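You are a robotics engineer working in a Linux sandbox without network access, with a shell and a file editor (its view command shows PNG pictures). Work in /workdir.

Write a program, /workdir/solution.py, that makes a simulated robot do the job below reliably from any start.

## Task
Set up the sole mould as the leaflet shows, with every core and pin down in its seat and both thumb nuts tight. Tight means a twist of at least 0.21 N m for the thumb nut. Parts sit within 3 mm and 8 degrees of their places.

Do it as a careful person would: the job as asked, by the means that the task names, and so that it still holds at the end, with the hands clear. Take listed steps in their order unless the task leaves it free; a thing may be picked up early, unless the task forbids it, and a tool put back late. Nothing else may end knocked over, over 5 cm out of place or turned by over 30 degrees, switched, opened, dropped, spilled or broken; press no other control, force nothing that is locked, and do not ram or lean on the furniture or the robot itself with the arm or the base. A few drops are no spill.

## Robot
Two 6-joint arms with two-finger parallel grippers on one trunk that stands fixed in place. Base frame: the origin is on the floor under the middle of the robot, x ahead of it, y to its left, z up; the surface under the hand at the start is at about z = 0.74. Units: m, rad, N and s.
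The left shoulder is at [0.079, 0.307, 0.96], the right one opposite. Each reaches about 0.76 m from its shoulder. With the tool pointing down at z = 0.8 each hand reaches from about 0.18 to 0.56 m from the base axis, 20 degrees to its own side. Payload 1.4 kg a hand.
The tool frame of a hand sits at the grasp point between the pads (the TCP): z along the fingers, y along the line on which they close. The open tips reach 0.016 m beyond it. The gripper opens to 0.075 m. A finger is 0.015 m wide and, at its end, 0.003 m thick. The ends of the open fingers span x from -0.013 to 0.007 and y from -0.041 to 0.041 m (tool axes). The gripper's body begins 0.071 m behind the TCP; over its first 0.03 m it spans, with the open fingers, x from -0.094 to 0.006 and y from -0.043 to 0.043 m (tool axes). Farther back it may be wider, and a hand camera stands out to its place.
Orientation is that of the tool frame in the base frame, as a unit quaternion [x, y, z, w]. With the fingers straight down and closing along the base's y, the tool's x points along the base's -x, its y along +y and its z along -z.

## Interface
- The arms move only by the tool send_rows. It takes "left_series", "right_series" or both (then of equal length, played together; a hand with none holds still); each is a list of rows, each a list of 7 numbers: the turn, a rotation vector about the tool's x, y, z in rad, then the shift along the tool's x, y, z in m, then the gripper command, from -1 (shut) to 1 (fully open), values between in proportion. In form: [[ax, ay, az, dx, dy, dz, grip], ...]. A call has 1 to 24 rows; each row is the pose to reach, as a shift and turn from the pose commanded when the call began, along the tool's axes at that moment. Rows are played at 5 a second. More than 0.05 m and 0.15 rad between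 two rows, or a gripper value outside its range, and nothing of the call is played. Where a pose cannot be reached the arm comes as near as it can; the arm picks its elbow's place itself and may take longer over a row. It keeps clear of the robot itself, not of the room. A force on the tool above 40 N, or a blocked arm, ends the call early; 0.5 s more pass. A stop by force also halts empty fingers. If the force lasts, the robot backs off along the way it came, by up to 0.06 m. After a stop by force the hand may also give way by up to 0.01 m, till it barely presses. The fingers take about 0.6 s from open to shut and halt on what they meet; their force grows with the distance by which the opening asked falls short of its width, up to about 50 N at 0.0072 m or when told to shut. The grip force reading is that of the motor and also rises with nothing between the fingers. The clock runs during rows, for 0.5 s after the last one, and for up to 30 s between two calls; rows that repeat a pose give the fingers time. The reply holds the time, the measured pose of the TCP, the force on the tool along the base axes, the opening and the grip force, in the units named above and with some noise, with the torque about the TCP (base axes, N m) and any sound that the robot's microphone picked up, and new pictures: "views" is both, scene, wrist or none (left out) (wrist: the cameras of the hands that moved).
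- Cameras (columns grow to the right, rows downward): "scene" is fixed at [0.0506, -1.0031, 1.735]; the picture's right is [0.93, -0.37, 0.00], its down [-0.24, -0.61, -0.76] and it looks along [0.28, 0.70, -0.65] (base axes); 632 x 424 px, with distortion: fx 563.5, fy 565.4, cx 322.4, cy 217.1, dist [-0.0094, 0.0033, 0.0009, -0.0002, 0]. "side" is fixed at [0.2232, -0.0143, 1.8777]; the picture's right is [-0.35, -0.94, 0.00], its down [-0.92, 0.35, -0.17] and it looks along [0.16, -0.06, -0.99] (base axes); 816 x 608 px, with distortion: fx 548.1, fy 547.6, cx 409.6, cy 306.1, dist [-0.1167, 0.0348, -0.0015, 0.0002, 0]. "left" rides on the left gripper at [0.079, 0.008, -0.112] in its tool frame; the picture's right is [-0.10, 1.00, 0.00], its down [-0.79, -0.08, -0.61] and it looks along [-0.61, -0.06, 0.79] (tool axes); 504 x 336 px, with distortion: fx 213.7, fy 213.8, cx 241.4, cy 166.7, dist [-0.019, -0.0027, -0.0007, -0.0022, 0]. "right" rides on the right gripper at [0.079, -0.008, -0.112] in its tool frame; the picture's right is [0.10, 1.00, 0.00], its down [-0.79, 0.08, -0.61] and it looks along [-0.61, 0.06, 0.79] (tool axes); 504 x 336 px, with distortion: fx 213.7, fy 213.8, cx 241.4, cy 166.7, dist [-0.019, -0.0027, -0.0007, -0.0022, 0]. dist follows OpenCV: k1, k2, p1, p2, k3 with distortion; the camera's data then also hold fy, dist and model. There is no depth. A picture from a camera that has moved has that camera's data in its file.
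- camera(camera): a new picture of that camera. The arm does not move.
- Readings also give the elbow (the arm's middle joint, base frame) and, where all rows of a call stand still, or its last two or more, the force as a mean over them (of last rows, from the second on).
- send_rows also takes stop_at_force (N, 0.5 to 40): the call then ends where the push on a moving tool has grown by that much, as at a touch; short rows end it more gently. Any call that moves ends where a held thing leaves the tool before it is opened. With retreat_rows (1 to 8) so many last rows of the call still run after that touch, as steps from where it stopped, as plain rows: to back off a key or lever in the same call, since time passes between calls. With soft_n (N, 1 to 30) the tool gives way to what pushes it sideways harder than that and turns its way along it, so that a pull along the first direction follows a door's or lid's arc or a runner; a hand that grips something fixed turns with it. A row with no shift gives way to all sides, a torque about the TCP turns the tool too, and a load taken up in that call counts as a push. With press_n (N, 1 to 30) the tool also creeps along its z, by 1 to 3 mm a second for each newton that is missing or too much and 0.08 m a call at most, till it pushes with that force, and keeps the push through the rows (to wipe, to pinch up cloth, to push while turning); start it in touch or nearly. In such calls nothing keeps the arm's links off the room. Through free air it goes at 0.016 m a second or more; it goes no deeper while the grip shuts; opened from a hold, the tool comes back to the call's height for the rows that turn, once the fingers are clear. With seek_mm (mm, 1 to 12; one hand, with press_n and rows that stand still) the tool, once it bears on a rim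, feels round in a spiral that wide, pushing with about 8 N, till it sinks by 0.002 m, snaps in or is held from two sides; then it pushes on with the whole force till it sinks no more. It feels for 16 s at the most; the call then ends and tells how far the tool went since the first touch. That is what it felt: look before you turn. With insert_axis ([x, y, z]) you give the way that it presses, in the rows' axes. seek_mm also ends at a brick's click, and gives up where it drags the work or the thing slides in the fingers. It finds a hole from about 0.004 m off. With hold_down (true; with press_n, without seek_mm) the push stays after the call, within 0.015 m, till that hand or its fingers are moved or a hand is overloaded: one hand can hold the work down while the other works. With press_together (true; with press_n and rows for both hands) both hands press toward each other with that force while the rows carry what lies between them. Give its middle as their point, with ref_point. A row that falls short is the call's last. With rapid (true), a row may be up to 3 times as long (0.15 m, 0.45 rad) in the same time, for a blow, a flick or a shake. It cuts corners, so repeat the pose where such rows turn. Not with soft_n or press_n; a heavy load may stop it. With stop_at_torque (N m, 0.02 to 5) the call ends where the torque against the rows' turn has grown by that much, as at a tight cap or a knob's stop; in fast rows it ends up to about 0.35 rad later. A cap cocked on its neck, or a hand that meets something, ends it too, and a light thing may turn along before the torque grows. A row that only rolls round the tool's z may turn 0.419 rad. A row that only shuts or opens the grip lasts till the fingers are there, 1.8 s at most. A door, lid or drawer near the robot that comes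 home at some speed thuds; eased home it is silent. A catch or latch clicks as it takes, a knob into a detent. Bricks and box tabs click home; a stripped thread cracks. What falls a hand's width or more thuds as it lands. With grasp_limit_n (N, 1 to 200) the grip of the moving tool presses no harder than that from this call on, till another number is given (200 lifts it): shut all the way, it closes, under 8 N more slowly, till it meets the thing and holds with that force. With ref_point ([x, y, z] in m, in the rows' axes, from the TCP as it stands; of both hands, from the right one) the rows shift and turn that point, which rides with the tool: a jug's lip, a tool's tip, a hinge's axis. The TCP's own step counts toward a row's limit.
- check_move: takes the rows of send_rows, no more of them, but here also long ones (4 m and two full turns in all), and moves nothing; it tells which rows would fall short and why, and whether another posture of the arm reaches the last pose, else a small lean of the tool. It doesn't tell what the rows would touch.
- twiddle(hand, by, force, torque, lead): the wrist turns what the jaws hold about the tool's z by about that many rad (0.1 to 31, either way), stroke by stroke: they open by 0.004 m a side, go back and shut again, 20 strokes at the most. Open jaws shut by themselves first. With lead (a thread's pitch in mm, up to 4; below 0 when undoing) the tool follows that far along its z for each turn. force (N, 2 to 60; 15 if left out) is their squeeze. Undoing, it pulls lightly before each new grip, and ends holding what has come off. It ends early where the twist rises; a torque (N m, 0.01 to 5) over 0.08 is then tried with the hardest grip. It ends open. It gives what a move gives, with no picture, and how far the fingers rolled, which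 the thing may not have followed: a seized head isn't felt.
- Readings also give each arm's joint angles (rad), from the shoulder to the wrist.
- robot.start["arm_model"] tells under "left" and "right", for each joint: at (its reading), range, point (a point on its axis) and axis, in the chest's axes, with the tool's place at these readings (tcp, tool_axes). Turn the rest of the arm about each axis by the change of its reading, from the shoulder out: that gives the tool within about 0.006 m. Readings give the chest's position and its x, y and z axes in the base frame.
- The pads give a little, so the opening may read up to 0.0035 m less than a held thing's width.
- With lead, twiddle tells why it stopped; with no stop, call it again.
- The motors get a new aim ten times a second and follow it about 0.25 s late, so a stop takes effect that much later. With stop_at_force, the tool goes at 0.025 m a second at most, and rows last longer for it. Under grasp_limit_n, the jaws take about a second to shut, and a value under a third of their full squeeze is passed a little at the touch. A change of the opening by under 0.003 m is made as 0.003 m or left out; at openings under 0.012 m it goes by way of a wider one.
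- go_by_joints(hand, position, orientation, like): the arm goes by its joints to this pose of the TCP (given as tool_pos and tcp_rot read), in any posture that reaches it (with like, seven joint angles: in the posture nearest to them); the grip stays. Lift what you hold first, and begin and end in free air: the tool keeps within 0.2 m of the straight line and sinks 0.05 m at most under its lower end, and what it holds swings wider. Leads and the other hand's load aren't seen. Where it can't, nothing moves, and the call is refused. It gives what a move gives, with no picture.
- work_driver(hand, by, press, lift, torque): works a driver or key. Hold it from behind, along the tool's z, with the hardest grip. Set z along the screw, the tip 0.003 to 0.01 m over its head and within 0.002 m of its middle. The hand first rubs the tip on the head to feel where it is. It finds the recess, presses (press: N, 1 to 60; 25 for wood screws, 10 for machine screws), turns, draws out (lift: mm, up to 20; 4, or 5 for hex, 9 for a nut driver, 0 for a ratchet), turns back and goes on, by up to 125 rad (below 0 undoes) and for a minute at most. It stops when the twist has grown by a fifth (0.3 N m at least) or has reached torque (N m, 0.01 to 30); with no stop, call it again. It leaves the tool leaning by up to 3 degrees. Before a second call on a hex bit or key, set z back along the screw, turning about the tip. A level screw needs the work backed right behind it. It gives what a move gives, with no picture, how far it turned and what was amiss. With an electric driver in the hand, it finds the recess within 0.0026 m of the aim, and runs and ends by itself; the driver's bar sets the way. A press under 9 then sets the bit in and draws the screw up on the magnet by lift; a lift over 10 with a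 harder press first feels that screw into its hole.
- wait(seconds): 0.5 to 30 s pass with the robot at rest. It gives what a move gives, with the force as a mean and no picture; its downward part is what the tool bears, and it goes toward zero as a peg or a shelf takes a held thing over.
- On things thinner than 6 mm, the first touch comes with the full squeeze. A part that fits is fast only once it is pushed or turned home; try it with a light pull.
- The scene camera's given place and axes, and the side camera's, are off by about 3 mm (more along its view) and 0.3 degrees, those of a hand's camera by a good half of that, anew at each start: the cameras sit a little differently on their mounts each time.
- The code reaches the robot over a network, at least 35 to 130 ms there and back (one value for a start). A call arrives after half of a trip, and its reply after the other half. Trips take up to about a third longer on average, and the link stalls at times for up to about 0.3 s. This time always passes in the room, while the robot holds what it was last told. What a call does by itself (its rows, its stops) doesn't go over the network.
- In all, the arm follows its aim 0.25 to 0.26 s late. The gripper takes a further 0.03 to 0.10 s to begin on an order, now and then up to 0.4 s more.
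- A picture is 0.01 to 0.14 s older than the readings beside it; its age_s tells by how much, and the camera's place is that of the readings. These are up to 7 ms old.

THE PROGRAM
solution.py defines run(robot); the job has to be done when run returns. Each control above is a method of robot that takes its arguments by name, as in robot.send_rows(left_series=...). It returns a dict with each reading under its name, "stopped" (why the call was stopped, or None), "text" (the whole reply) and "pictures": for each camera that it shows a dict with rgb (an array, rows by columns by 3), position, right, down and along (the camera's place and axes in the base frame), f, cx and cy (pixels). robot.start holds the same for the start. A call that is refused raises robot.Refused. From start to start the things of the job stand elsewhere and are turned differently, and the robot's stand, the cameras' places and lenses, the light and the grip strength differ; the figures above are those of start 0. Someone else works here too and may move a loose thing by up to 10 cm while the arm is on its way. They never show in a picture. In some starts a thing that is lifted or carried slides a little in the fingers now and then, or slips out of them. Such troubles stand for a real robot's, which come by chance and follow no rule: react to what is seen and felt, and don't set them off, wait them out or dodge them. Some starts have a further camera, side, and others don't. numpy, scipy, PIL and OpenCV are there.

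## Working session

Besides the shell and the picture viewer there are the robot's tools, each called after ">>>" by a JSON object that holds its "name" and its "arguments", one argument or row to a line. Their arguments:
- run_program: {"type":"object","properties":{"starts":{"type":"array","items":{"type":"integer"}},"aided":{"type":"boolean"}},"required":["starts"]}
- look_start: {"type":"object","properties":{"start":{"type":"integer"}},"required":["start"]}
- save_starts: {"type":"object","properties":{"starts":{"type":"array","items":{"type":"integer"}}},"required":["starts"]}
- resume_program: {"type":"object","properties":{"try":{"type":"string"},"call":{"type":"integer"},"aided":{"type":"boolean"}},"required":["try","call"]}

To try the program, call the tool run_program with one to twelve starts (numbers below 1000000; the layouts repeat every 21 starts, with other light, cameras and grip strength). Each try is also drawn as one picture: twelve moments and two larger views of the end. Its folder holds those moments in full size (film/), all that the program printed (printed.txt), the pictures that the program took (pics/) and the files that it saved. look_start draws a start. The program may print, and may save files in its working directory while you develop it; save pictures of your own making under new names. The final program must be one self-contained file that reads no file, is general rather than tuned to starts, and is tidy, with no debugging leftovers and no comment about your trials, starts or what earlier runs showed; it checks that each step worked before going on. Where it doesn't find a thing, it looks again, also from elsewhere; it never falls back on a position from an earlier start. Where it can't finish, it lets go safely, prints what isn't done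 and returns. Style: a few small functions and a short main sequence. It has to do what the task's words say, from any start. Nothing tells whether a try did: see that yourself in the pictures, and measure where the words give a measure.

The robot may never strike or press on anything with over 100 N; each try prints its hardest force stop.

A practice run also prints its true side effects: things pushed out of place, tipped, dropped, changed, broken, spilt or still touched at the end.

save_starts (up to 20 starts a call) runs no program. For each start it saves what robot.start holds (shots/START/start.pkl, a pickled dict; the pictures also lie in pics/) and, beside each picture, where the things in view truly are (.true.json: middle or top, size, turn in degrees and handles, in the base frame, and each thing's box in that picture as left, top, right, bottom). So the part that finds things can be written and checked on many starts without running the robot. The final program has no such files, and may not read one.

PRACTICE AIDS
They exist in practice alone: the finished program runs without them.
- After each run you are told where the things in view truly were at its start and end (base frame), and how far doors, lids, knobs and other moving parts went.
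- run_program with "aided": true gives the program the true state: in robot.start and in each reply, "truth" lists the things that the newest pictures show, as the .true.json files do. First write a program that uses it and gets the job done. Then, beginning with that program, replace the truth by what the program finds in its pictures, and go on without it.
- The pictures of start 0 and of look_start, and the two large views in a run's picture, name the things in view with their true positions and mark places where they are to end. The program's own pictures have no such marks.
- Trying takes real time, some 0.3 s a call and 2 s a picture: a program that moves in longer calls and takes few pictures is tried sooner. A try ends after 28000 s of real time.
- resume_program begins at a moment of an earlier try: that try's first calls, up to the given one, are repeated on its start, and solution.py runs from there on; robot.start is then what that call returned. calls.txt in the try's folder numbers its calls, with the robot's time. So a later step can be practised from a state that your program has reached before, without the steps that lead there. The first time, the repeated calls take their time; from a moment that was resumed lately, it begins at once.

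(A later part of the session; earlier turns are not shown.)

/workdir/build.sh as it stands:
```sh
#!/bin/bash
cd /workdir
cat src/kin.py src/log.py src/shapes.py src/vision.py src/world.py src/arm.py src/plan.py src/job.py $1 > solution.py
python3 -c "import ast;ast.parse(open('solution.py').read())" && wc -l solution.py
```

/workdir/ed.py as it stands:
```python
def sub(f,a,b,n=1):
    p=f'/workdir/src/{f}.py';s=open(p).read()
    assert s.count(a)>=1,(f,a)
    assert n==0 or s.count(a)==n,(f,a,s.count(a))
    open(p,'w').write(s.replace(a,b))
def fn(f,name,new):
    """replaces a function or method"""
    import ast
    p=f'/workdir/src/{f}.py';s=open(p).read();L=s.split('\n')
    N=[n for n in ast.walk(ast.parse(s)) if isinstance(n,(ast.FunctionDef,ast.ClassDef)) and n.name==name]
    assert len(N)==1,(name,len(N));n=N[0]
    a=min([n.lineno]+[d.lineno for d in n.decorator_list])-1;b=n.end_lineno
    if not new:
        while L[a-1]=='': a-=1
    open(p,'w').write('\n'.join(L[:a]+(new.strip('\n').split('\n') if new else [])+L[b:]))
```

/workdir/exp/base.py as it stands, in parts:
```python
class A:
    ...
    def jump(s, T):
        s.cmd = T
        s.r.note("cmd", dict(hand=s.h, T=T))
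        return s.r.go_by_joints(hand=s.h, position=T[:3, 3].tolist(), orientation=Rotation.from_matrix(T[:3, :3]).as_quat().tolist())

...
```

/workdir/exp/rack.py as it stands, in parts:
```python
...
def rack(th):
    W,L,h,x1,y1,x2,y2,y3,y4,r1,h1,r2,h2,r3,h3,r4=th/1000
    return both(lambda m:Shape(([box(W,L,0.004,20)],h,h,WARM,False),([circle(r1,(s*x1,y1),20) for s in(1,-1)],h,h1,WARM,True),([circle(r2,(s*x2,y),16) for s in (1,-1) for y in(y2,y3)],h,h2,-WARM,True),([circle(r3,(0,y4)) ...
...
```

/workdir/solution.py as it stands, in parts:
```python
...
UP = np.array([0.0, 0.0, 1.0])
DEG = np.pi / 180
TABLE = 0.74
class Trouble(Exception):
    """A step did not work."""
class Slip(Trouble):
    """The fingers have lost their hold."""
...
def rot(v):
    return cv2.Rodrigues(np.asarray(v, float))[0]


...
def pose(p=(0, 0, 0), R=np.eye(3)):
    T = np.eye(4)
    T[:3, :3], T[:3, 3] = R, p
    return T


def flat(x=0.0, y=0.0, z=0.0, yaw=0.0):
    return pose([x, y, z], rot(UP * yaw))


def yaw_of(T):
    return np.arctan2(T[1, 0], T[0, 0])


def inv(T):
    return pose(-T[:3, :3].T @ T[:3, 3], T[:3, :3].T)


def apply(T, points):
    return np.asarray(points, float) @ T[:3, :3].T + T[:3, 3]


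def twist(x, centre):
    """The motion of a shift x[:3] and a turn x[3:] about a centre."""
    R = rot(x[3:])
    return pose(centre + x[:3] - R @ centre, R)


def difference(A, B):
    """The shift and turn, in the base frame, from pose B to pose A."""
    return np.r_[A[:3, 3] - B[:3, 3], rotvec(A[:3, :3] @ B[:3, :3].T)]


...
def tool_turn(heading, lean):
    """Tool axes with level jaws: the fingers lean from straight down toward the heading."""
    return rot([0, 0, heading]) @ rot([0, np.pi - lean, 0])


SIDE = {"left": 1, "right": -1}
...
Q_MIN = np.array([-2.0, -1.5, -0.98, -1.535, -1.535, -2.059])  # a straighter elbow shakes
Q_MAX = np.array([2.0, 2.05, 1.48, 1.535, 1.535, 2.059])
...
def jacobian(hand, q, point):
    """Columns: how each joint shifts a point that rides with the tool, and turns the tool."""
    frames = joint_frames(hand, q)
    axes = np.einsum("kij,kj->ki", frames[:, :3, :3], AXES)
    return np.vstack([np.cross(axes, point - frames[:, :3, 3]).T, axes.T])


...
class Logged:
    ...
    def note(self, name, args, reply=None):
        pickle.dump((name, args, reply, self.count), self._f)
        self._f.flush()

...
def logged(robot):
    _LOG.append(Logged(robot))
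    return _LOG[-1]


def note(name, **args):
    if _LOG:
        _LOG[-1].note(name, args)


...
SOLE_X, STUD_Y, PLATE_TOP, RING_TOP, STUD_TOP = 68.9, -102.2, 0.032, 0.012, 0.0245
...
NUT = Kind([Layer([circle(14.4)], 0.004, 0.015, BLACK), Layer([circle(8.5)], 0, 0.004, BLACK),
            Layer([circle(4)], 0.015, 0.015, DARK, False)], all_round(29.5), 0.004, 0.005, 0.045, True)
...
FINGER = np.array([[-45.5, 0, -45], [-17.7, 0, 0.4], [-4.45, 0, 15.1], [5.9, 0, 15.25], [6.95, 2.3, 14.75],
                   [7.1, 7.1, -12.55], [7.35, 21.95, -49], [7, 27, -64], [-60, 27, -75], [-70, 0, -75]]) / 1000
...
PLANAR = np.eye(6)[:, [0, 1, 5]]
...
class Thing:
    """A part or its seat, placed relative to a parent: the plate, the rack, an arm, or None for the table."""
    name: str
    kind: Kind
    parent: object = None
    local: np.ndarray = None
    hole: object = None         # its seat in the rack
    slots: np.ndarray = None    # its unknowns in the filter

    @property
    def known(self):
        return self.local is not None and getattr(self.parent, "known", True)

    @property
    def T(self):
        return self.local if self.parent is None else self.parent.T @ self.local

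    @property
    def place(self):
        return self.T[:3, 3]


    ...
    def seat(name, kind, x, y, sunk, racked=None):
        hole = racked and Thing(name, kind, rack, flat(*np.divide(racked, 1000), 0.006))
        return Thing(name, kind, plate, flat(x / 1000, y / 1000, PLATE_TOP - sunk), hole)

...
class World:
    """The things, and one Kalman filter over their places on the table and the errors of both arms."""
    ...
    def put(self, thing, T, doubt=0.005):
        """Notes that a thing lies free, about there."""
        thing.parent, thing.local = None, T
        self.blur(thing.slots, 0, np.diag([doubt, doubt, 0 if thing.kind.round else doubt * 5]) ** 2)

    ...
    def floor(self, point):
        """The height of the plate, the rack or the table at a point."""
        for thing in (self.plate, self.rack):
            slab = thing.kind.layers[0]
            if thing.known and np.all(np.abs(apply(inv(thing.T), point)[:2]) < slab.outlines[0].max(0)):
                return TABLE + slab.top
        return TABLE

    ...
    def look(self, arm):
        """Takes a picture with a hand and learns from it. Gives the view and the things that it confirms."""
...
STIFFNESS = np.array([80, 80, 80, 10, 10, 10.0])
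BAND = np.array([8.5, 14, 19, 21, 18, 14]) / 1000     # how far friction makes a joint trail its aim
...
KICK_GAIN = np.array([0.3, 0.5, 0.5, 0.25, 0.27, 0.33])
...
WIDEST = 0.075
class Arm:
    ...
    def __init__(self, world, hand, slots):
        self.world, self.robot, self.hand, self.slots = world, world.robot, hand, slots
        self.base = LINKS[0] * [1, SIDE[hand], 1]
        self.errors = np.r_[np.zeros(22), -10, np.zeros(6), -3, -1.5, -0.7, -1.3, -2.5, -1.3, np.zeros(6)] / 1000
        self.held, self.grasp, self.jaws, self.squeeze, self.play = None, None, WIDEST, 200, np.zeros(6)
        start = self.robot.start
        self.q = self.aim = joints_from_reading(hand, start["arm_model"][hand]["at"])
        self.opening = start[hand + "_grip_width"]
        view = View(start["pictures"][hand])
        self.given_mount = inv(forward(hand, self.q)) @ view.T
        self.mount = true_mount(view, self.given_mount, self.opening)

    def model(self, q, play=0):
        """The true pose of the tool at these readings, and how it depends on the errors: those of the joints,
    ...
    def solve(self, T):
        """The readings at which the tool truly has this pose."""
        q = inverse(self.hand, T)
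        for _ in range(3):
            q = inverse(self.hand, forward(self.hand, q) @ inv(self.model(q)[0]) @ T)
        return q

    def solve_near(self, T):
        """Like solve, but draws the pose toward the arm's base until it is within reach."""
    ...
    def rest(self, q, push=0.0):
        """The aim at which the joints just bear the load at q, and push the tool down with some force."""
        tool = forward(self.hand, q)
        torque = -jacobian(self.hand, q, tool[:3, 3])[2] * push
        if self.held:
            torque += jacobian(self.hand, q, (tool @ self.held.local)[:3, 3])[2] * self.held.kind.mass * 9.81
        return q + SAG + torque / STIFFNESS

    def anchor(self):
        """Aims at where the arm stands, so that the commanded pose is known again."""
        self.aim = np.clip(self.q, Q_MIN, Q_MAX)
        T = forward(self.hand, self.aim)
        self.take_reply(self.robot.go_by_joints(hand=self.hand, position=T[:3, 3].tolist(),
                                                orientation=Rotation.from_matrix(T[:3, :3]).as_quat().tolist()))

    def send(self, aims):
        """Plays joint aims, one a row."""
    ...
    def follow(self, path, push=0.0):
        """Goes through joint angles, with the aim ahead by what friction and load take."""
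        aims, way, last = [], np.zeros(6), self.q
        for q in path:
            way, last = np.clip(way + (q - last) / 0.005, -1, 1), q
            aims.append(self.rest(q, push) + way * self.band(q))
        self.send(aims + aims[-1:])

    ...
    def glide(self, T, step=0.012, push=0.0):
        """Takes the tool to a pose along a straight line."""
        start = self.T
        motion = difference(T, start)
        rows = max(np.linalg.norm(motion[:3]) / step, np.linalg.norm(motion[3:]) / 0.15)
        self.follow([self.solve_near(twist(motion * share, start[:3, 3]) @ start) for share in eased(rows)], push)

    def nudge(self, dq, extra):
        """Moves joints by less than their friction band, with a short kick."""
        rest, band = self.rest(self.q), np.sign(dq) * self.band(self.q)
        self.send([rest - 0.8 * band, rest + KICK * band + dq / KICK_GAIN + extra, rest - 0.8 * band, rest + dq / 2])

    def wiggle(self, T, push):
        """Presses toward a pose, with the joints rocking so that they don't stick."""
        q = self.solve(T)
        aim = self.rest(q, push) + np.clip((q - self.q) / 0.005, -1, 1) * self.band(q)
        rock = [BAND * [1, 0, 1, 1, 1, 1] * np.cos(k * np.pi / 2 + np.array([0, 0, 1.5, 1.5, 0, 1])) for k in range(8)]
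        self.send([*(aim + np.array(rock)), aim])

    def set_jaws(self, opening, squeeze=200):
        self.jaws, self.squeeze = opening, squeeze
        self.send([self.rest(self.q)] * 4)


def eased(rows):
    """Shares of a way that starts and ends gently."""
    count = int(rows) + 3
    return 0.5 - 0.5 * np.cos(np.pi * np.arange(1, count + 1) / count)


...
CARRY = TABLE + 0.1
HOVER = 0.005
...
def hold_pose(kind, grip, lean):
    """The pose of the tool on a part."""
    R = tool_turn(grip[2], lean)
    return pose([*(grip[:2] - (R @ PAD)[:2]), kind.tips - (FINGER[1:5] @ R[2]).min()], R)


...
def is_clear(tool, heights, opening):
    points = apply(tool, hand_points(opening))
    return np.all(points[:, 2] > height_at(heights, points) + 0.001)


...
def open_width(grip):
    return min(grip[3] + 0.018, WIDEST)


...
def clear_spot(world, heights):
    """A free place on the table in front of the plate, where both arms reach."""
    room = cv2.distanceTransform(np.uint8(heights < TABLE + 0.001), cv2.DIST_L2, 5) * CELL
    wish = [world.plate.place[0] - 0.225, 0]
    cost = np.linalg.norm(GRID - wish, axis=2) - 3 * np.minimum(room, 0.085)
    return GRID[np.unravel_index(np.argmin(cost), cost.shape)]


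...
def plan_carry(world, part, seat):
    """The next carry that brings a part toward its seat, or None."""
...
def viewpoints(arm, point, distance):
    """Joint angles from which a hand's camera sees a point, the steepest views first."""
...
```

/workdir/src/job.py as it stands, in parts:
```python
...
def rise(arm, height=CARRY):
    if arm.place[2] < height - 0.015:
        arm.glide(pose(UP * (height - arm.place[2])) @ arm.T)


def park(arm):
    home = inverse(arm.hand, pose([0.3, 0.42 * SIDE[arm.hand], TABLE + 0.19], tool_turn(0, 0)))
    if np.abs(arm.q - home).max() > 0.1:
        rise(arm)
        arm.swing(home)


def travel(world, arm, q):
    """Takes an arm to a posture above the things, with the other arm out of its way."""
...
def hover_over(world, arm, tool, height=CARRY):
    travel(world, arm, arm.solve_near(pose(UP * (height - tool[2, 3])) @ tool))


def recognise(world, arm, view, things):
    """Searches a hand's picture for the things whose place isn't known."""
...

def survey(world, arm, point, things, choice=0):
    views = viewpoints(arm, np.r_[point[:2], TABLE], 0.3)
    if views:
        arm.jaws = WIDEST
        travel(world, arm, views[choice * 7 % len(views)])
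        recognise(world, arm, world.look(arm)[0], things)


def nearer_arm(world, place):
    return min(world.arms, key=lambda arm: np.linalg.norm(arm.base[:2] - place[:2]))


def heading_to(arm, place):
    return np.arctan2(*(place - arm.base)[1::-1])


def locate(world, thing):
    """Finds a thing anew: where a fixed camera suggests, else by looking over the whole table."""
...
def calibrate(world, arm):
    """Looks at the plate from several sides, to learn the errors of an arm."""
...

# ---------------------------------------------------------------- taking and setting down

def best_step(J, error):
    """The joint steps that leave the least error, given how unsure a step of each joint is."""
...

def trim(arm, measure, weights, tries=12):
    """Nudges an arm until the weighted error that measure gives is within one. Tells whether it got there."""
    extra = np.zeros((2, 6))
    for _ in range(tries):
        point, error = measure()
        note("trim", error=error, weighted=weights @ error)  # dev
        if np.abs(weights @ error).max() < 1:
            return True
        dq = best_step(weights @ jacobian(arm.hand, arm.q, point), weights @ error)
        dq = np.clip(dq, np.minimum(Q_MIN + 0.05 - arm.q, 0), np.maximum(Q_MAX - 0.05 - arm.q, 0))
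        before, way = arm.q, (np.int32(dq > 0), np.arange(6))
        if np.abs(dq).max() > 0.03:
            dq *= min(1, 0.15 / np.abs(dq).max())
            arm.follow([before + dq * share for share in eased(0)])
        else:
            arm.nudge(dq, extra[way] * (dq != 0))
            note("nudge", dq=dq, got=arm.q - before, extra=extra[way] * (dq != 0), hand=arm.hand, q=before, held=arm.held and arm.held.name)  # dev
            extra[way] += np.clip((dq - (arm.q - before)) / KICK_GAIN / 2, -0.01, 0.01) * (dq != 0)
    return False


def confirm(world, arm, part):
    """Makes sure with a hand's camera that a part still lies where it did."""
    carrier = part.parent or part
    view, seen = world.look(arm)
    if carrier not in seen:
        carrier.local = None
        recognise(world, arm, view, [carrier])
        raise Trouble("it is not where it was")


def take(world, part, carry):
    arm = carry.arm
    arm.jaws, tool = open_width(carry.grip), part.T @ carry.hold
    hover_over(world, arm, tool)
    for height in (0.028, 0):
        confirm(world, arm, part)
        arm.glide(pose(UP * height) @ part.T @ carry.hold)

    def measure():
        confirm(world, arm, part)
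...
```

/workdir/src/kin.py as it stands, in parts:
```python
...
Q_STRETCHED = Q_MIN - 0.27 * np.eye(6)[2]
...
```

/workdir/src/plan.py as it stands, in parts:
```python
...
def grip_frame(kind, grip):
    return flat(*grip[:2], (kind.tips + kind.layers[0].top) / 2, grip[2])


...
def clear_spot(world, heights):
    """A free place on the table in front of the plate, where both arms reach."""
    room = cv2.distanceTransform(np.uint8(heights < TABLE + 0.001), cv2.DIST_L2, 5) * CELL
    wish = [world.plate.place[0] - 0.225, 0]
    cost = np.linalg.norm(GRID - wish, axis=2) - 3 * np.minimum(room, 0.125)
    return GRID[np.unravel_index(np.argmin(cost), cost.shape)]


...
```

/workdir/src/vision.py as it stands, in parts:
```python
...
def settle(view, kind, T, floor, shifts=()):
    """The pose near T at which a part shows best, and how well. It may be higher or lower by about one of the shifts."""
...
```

```bash
cd /workdir; python3 - <<'E'
from ed import *
sub('plan','np.minimum(room, 0.125)','np.minimum(room, 0.085)')
sub('arm','''        self.held, self.grasp, self.jaws, self.squeeze, self.play = None, None, WIDEST, 200, np.zeros(6)''','''        self.held = self.grasp = self.origin = None
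        self.jaws, self.squeeze, self.play = WIDEST, 200, np.zeros(6)''')
s=open('src/job.py').read()
head=s[:s.index('def trim(')]
open('src/job.py','w').write(head+'''def trim(arm, measure, weights, tries=12):
    """Nudges an arm until the weighted error that measure gives is within one, or at least not far from that."""
    extra = np.zeros((2, 6))
    for left in range(tries, -1, -1):
        point, error = measure()
        note("trim", error=error, weighted=weights @ error)  # dev
        if np.abs(weights @ error).max() < max(1, 3 - left / 2):
            return
        dq = best_step(weights @ jacobian(arm.hand, arm.q, point), weights @ error)
        dq = np.clip(dq, np.minimum(Q_MIN - arm.q, 0), np.maximum(Q_MAX - arm.q, 0))
        before, way = arm.q, (np.int32(dq > 0), np.arange(6))
        if np.abs(dq).max() > 0.03:
            dq *= min(1, 0.15 / np.abs(dq).max())
            arm.follow([before + dq * share for share in eased(0)])
        else:
            arm.nudge(dq, extra[way] * (dq != 0))
            note("nudge", dq=dq, got=arm.q - before, extra=extra[way] * (dq != 0), hand=arm.hand, q=before, held=arm.held and arm.held.name)  # dev
            extra[way] += np.clip((dq - (arm.q - before)) / KICK_GAIN / 2, -0.01, 0.01) * (dq != 0)
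    arm.anchor()
    raise Trouble("the hand can't be lined up")


def confirm(world, arm, part):
    """Makes sure with a hand's camera that a part still lies where it did."""
    carrier = part.parent or part
    view, seen = world.look(arm)
    if carrier not in seen:
        carrier.local = None
        recognise(world, arm, view, [carrier])
        raise Trouble("it is not where it was")


def take(world, part, carry):
    """Grips a part and lifts it."""
    arm = carry.arm
    arm.jaws, tool = open_width(carry.grip), part.T @ carry.hold
    hover_over(world, arm, tool)
    for height in (0.028, 0):
        confirm(world, arm, part)
        arm.glide(pose(UP * height) @ part.T @ carry.hold)

    def measure():
        confirm(world, arm, part)
        return arm.place, difference(part.T @ carry.hold, arm.T)

    axes = np.array([np.cross(tool[:3, 1], UP), tool[:3, 1], UP])
    trim(arm, measure, np.kron(np.eye(2), axes) / np.array([[0.0025, 0.0025, 0.002, 0.025, 0.03, 0.04]]).T, 10)
    arm.set_jaws(0)
    if abs(arm.opening - carry.grip[3]) > 0.005:
        arm.set_jaws(open_width(carry.grip))
        raise Trouble("the jaws didn't close on it")
    world.look(arm)
    arm.held, arm.origin, arm.grasp = part, replace(part), inv(arm.T) @ part.T
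    arm.grasp[1, 3] -= (arm.grasp @ grip_frame(part.kind, carry.grip))[1, 3]
    if part.parent is world.rack:
        world.put(world.rack, world.rack.T, 0.003)
    part.parent, part.local = arm, arm.grasp
    note("took", thing=part.name, local=part.local)  # dev
    arm.glide(pose(UP * 0.025) @ arm.T, 0.004)
    check_hold(world, arm)
    rise(arm, CARRY + 0.01)


def check_hold(world, arm, slides=()):
    """Looks at the things round a hand, and at how its part sits in the fingers. Tells whether it sits as it did."""
    part = arm.held
    view, _ = world.look(arm)
    if arm.opening < 0.004:
        raise Slip("it slipped out of the fingers")
    before = arm.T @ arm.grasp
    T, share = settle(view, part.kind, before, world.floor(part.place), slides)
    slid = bool(slides) and before[2, 3] - T[2, 3] > 0.002
    note("inhand", thing=part.name, share=share, by=difference(T, before))  # dev
    if share > 0.35 and (slid or not part.kind.round):
        part.local = inv(arm.T) @ T
        if slid:
            arm.grasp = part.local
            note("slid", thing=part.name, near=0, far=share, by=difference(T, before))  # dev
    return share > 0.5 and not slid


def bring(world, arm, goal):
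    """Carries the held part to above its goal, keeping it on this side of the plate's far edge."""
    part, plate = arm.held, world.plate.T
    rise(arm, CARRY + 0.01)
    beyond = apply(inv(plate) @ part.T, part.kind.rim)[:, 1].max() - 0.125
    if beyond > 0:
        arm.glide(pose(-plate[:3, 1] * beyond) @ arm.T, 0.02)
    hover_over(world, arm, goal.T @ inv(part.local), CARRY + 0.01)


def let_go(arm):
    arm.held = None
    arm.set_jaws(arm.opening + 0.012)
    rise(arm)


def lay_down(world, arm, goal):
    """Sets the held part on the table."""
    part = arm.held
    check_hold(world, arm, SLIDES)
    arm.glide(pose(UP * 0.012) @ goal.T @ inv(part.local))
    arm.glide(pose(UP * -0.003) @ goal.T @ inv(part.local), 0.004)
    world.put(part, twist(PLANAR @ PLANAR.T @ difference(part.T, goal.T), goal.place) @ goal.T)
    let_go(arm)


# ---------------------------------------------------------------- seating a part

SLIDES = (-0.003, -0.006, -0.009)


def lead_error(part, seat, height=0.0):
    """The leading point of a held part, and how it has to move to stand so high over its seat."""
    lead = pose(part.kind.lead)
    now = part.T @ lead
    return now[:3, 3], difference(pose(UP * height) @ seat.T @ lead, now)


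def gap(T, seat):
    """How far a part at a pose stands above its seat, where it does most."""
    return (apply(T, seat.kind.rim) - apply(seat.T, seat.kind.rim))[:, 2].max()


def sits_in(world, view, seat):
    """Tells whether a picture shows a part down in a seat."""
    T, share = settle(view, seat.kind, seat.T, world.floor(seat.place) + 0.002, (0.004, 0.008, 0.012))
    note("sits", thing=seat.name, share=share, gap=gap(T, seat))  # dev
    return share > 0.42 and gap(T, seat) < 0.0025


def enter(world, arm, seat):
    """Lines the held part up over its seat and lowers it by the shoulder alone, so that no other joint can jump."""
    part, depth = arm.held, seat.kind.depth
    arc = jacobian(arm.hand, arm.solve(seat.T @ inv(part.local)), apply(seat.T, part.kind.lead + UP * depth))[:3, 1]
    shear = np.eye(6)
    shear[:2, 2] = -arc[:2] / arc[2]

    def measure():
        check_hold(world, arm)
        point, error = lead_error(part, seat, depth)
        return point, error + np.r_[arc / arc[2] * HOVER, 0, 0, 0]

    arm.glide(pose(arc / arc[2] * HOVER + UP * depth) @ seat.T @ inv(part.local))
    yaw = 0.1 if part.kind.round else 0.008 if depth > 0.02 else 0.02
    trim(arm, measure, shear / np.array([[0.0006, 0.0006, 0.0035, 0.025, 0.025, yaw]]).T, 15)
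    fall = lead_error(part, seat, depth - 0.007)[1][2]
    arm.follow([arm.q + np.eye(6)[1] * fall / arc[2] * share for share in eased(2)], 0.5)


def press_home(world, arm, seat):
    """Works the held part down into its seat. Tells whether it got there."""
    part = arm.held
    note("lowered", thing=part.name, error=lead_error(part, seat)[1])  # dev
    for push in (2, 5, 8):
        arm.wiggle(pose(UP * lead_error(part, seat)[1][2]) @ arm.T, push)
        check_hold(world, arm)
        error = lead_error(part, seat)[1]
        note("pushed", thing=part.name, error=error, gap=gap(part.T, seat))  # dev
        if gap(part.T, seat) < 0.0025 and np.linalg.norm(error[:2]) < 0.003:
            return True
        if gap(part.T, seat) > seat.kind.depth - 0.002:
            break
    return False


def insert(world, arm, seat):
    """Puts the held part down in its seat and lets go."""
    part = arm.held
    for _ in range(3):
        if not check_hold(world, arm, SLIDES) and part.kind.mass > 0.25:
            raise Trouble("it has shifted in the fingers")
        enter(world, arm, seat)
        if press_home(world, arm, seat):
            part.parent, part.local = seat.parent, seat.local
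            let_go(arm)
            if not sits_in(world, world.look(arm)[0], seat):
                part.parent = part.local = None
                raise Trouble("it doesn't sit in its seat")
            return
        arm.glide(pose(UP * 0.03) @ arm.T, 0.006)
    raise Trouble("it doesn't go into its seat")


def deliver(world, arm, goal):
    bring(world, arm, goal)
    (lay_down if goal.parent is None else insert)(world, arm, goal)


def drag(world, part):
    """Draws a part that no grip reaches nearer, with the shut fingers laid flat over its far edge."""
    arm, heights = nearer_arm(world, part.place), world.heights([part])
    length, ways = np.linalg.norm((part.place - arm.base)[:2]) - 0.6, []
    for lean, side, turn in product(np.arange(50, 68, 4) * DEG, (1, -1), (0, 15 * DEG)):
        heading = heading_to(arm, part.place) - side * turn
        R, away = tool_turn(heading, lean) @ rot(UP * side * np.pi / 2), rot(UP * heading)[:, 0]
        edge = part.place + away * ((apply(part.T, part.kind.rim) - part.place) @ away).max() + UP * part.kind.layers[0].top
        hook = pose(edge + away * 0.009 - UP * 0.003 - R @ (FINGER[2:5].mean(0) * [1, np.sign(-R[2, 1]), 1]), R)
        if length > 0.03 and all(is_clear(pose(-away * length * k) @ hook, heights, 0) for k in (0, 0.5, 1)):
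            short = np.linalg.norm(arm.model(arm.solve_near(hook))[0][:3, 3] - hook[:3, 3])
            ways.append((lean + 100 * short - 0.1 * side * SIDE[arm.hand], inv(part.T) @ hook, -away * length))
    if not ways:
        raise Trouble("no grip reaches it")
    _, hold, pull = min(ways, key=lambda way: way[0])
    note("drag", lean=np.arccos(-hold[2, 2]) / DEG, pull=pull)  # dev
    arm.jaws = 0
    hover_over(world, arm, part.T @ hold)
    confirm(world, arm, part)
    arm.glide(pose(UP * 0.025) @ part.T @ hold)
    world.look(arm)
    for shift, push in ((UP * 0.012, 0), (-UP * 0.002, 1.5), (pull - UP * 0.002, 1.5 + 15 * part.kind.mass)):
        arm.glide(pose(shift) @ part.T @ hold, 0.008, push, Q_STRETCHED)
        note("hook", error=difference(pose(shift) @ part.T @ hold, arm.T), elbow=arm.q[2])  # dev
    place, part.local = part.place + pull, None
    rise(arm)
    survey(world, arm, place, [part])


# ---------------------------------------------------------------- turning the nuts

PITCH = 0.00125
SWEEP = 92 * DEG
NUT_DOWN = PLATE_TOP + RING_TOP
TWIST, TIGHT = 0.55, 0.35   # N m: what the wrist tries, and what the nut has to withstand of it


def withstands_twist(arm):
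    """Twists the nut between the jaws in small steps, and tells whether it no longer gives."""
    twists = []
    for _ in range(6):
        before = arm.q[5]
        arm.send([arm.rest(arm.q) + np.eye(6)[5] * (BAND + TWIST / STIFFNESS)] * 3)
        note("twist", turned=arm.q[5] - before, lag=arm.aim - arm.q)  # dev
        twists.append(TWIST - (arm.q[5] - before) * STIFFNESS[5])
        if twists[-1] < TIGHT / 2:
            return False
    return np.mean(twists[1:]) > TIGHT


def tighten(world, nut):
    """Spins a nut down its stud, stroke by stroke with a light grip, and then twists it tight."""
    arm = nearer_arm(world, nut.place)
    outward, down = heading_to(arm, nut.place), replace(nut, local=flat(*nut.local[:2, 3], NUT_DOWN))

    def tool(turn):
        return pose(down.place - UP * 0.001) @ hold_pose(NUT, (0, 0, outward + turn), 13 * DEG)

    def stroke(end, push=0.0):
        start = np.angle(complex(arm.T[1, 1], -arm.T[0, 1]) * np.exp(-1j * outward))
        arm.follow([arm.solve_near(tool(start + (end - start) * share)) for share in eased(abs(end - start) / 0.26)], push)

    def measure():
        world.look(arm)
        return arm.place, difference(tool(SWEEP), arm.T)

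    arm.jaws = 0.043
    hover_over(world, arm, tool(SWEEP))
    for height in (0.03, 0):
        world.look(arm)
        arm.glide(pose(UP * height) @ tool(SWEEP))
    for _ in range(20):
        trim(arm, measure, np.diag(1 / np.array([0.003, 0.003, 0.002, 0.04, 0.04, 0.3])), 7)
        tight = False
        with suppress(Slip):
            arm.set_jaws(0)
            if arm.opening < 0.02:
                nut.parent = nut.local = None
                let_go(arm)
                raise Trouble("it has come off its stud")
            tight = withstands_twist(arm)
            if not tight:
                arm.set_jaws(0, 12)
                stroke(-SWEEP, 1)
        note("stroke", torque=(arm.aim - arm.q - BAND)[5] * STIFFNESS[5], opening=arm.opening)  # dev
        arm.set_jaws(0.043)
        nut.local = flat(*nut.local[:2, 3], max(nut.local[2, 3] - PITCH * SWEEP / np.pi, NUT_DOWN))
        if tight:
            break
        stroke(SWEEP)
    rise(arm)
    if not (tight and sits_in(world, world.look(arm)[0], down)):
        raise Trouble("it doesn't get tight")


# ---------------------------------------------------------------- the job

def recover(world, part, seat):
    """Finds a part whose place isn't known; it may have fallen into its seat or back into the rack."""
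    for spot in filter(None, (part.hole, seat)) if part.handled else ():
        for choice in range(2):
            view = survey(world, nearer_arm(world, spot.place), spot.place, [part], choice)
            if view and not part.known and sits_in(world, view, spot):
                part.parent, part.local = spot.parent, spot.local
            if part.known:
                return
    locate(world, part)


def advance(world, part, seat):
    """Takes a part one step toward its seat."""
    if part.parent in world.arms:
        return deliver(world, part.parent, part.parent.origin)
    if not part.known:
        return locate(world, part.parent) if part.parent else recover(world, part, seat)
    carry = plan_carry(world, part, seat)
    if not carry.arm:
        return drag(world, part)
    note("plan", thing=part.name, hand=carry.arm.hand, grip=carry.grip, hold=carry.hold, cost=carry.cost, final=carry.goal.parent is world.plate)  # dev
    take(world, part, carry)
    deliver(world, carry.arm, carry.goal)


def fill(world, seat):
    """Brings a part to a seat, and begins anew where a step goes amiss."""
    loose = [part for part in world.parts if part.kind is seat.kind and part.parent is not world.plate]
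    part, why = min(loose, key=lambda part: part.place[0] if part.known else np.inf), "it can't be brought within reach"
    for _ in range(14):
        try:
            if part.parent is not world.plate:
                advance(world, part, seat)
            if part.parent is world.plate:
                return tighten(world, part) if part.kind is NUT else None
        except Trouble as trouble:
            note("trouble", thing=part.name, text=str(trouble))  # dev
            why = trouble
            if isinstance(trouble, Slip) and part.parent in world.arms:
                arm, place = part.parent, part.place
                arm.held = part.parent = part.local = None
                with suppress(Trouble):
                    survey(world, arm, place, [part])
    raise Trouble(why)


def clear_away(world):
    """Puts back what a hand still holds and takes both hands out of the way."""
    for arm in world.arms:
        with suppress(Trouble):
            if arm.held:
                deliver(world, arm, arm.origin)
        with suppress(Trouble):
            if arm.held:
                deliver(world, arm, Thing("", None, None, flat(*clear_spot(world, world.heights()), TABLE, yaw_of(arm.held.T))))
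        with suppress(Trouble):
            park(arm)


def run(robot):
    robot = logged(robot)  # dev
    world = World(robot)
    to_do = list(world.seats)
    try:
        get_bearings(world)
        while to_do:
            fill(world, to_do[0])
            to_do.pop(0)
        print("The mould is set up.")
    except Trouble as trouble:
        print(f"Stopped at the {to_do[0].name}: {trouble}. Not done: {', '.join(seat.name for seat in to_do)}.")
    clear_away(world)
''')
fn('job','survey','''
def survey(world, arm, point, things, choice=0):
    """Looks at a point on the table from above, and searches the picture for things. Gives the view."""
    views = viewpoints(arm, np.r_[point[:2], TABLE], 0.3)
    if not views:
        return None
    arm.jaws = WIDEST
    travel(world, arm, views[choice * 7 % len(views)])
    view, _ = world.look(arm)
    recognise(world, arm, view, things)
    return view
''')
sub('job','''

# ---------------------------------------------------------------- taking and setting down''','''

def get_bearings(world):
    for arm in world.arms:
        arm.anchor()
    locate(world, world.plate)
    for arm in world.arms[::-1]:
        calibrate(world, arm)
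        survey(world, arm, [0.55, 0.33 * SIDE[arm.hand]], world.things)


# ---------------------------------------------------------------- taking and setting down''')
sub('job',"    part.parent, part.local = arm, arm.grasp\n","    part.parent, part.local, part.handled = arm, arm.grasp, True\n")
sub('world',"    slots: np.ndarray = None    # its unknowns in the filter\n","    slots: np.ndarray = None    # its unknowns in the filter\n    handled: bool = False       # it has been lifted, so it may have fallen\n")
E
./build.sh; python3 -m pyflakes solution.py 2>/dev/null | head
```

```text
1571 solution.py
```

```bash
cd /workdir; python3 - <<'E'
from ed import *
sub('job','''        except Trouble as trouble:
            note(''','''        except (Trouble, world.robot.Refused) as trouble:
            note(''')
sub('job','''    except Trouble as trouble:
        print(''','''    except (Trouble, robot.Refused) as trouble:
        print(''')
sub('job','with suppress(Trouble):','with suppress(Trouble, world.robot.Refused):',0)
E
./build.sh; du -sh runs; df -h /workdir | tail -1
```

```text
1571 solution.py
6.8G	runs
/dev/vda        252G   11G   72G  13% /
```

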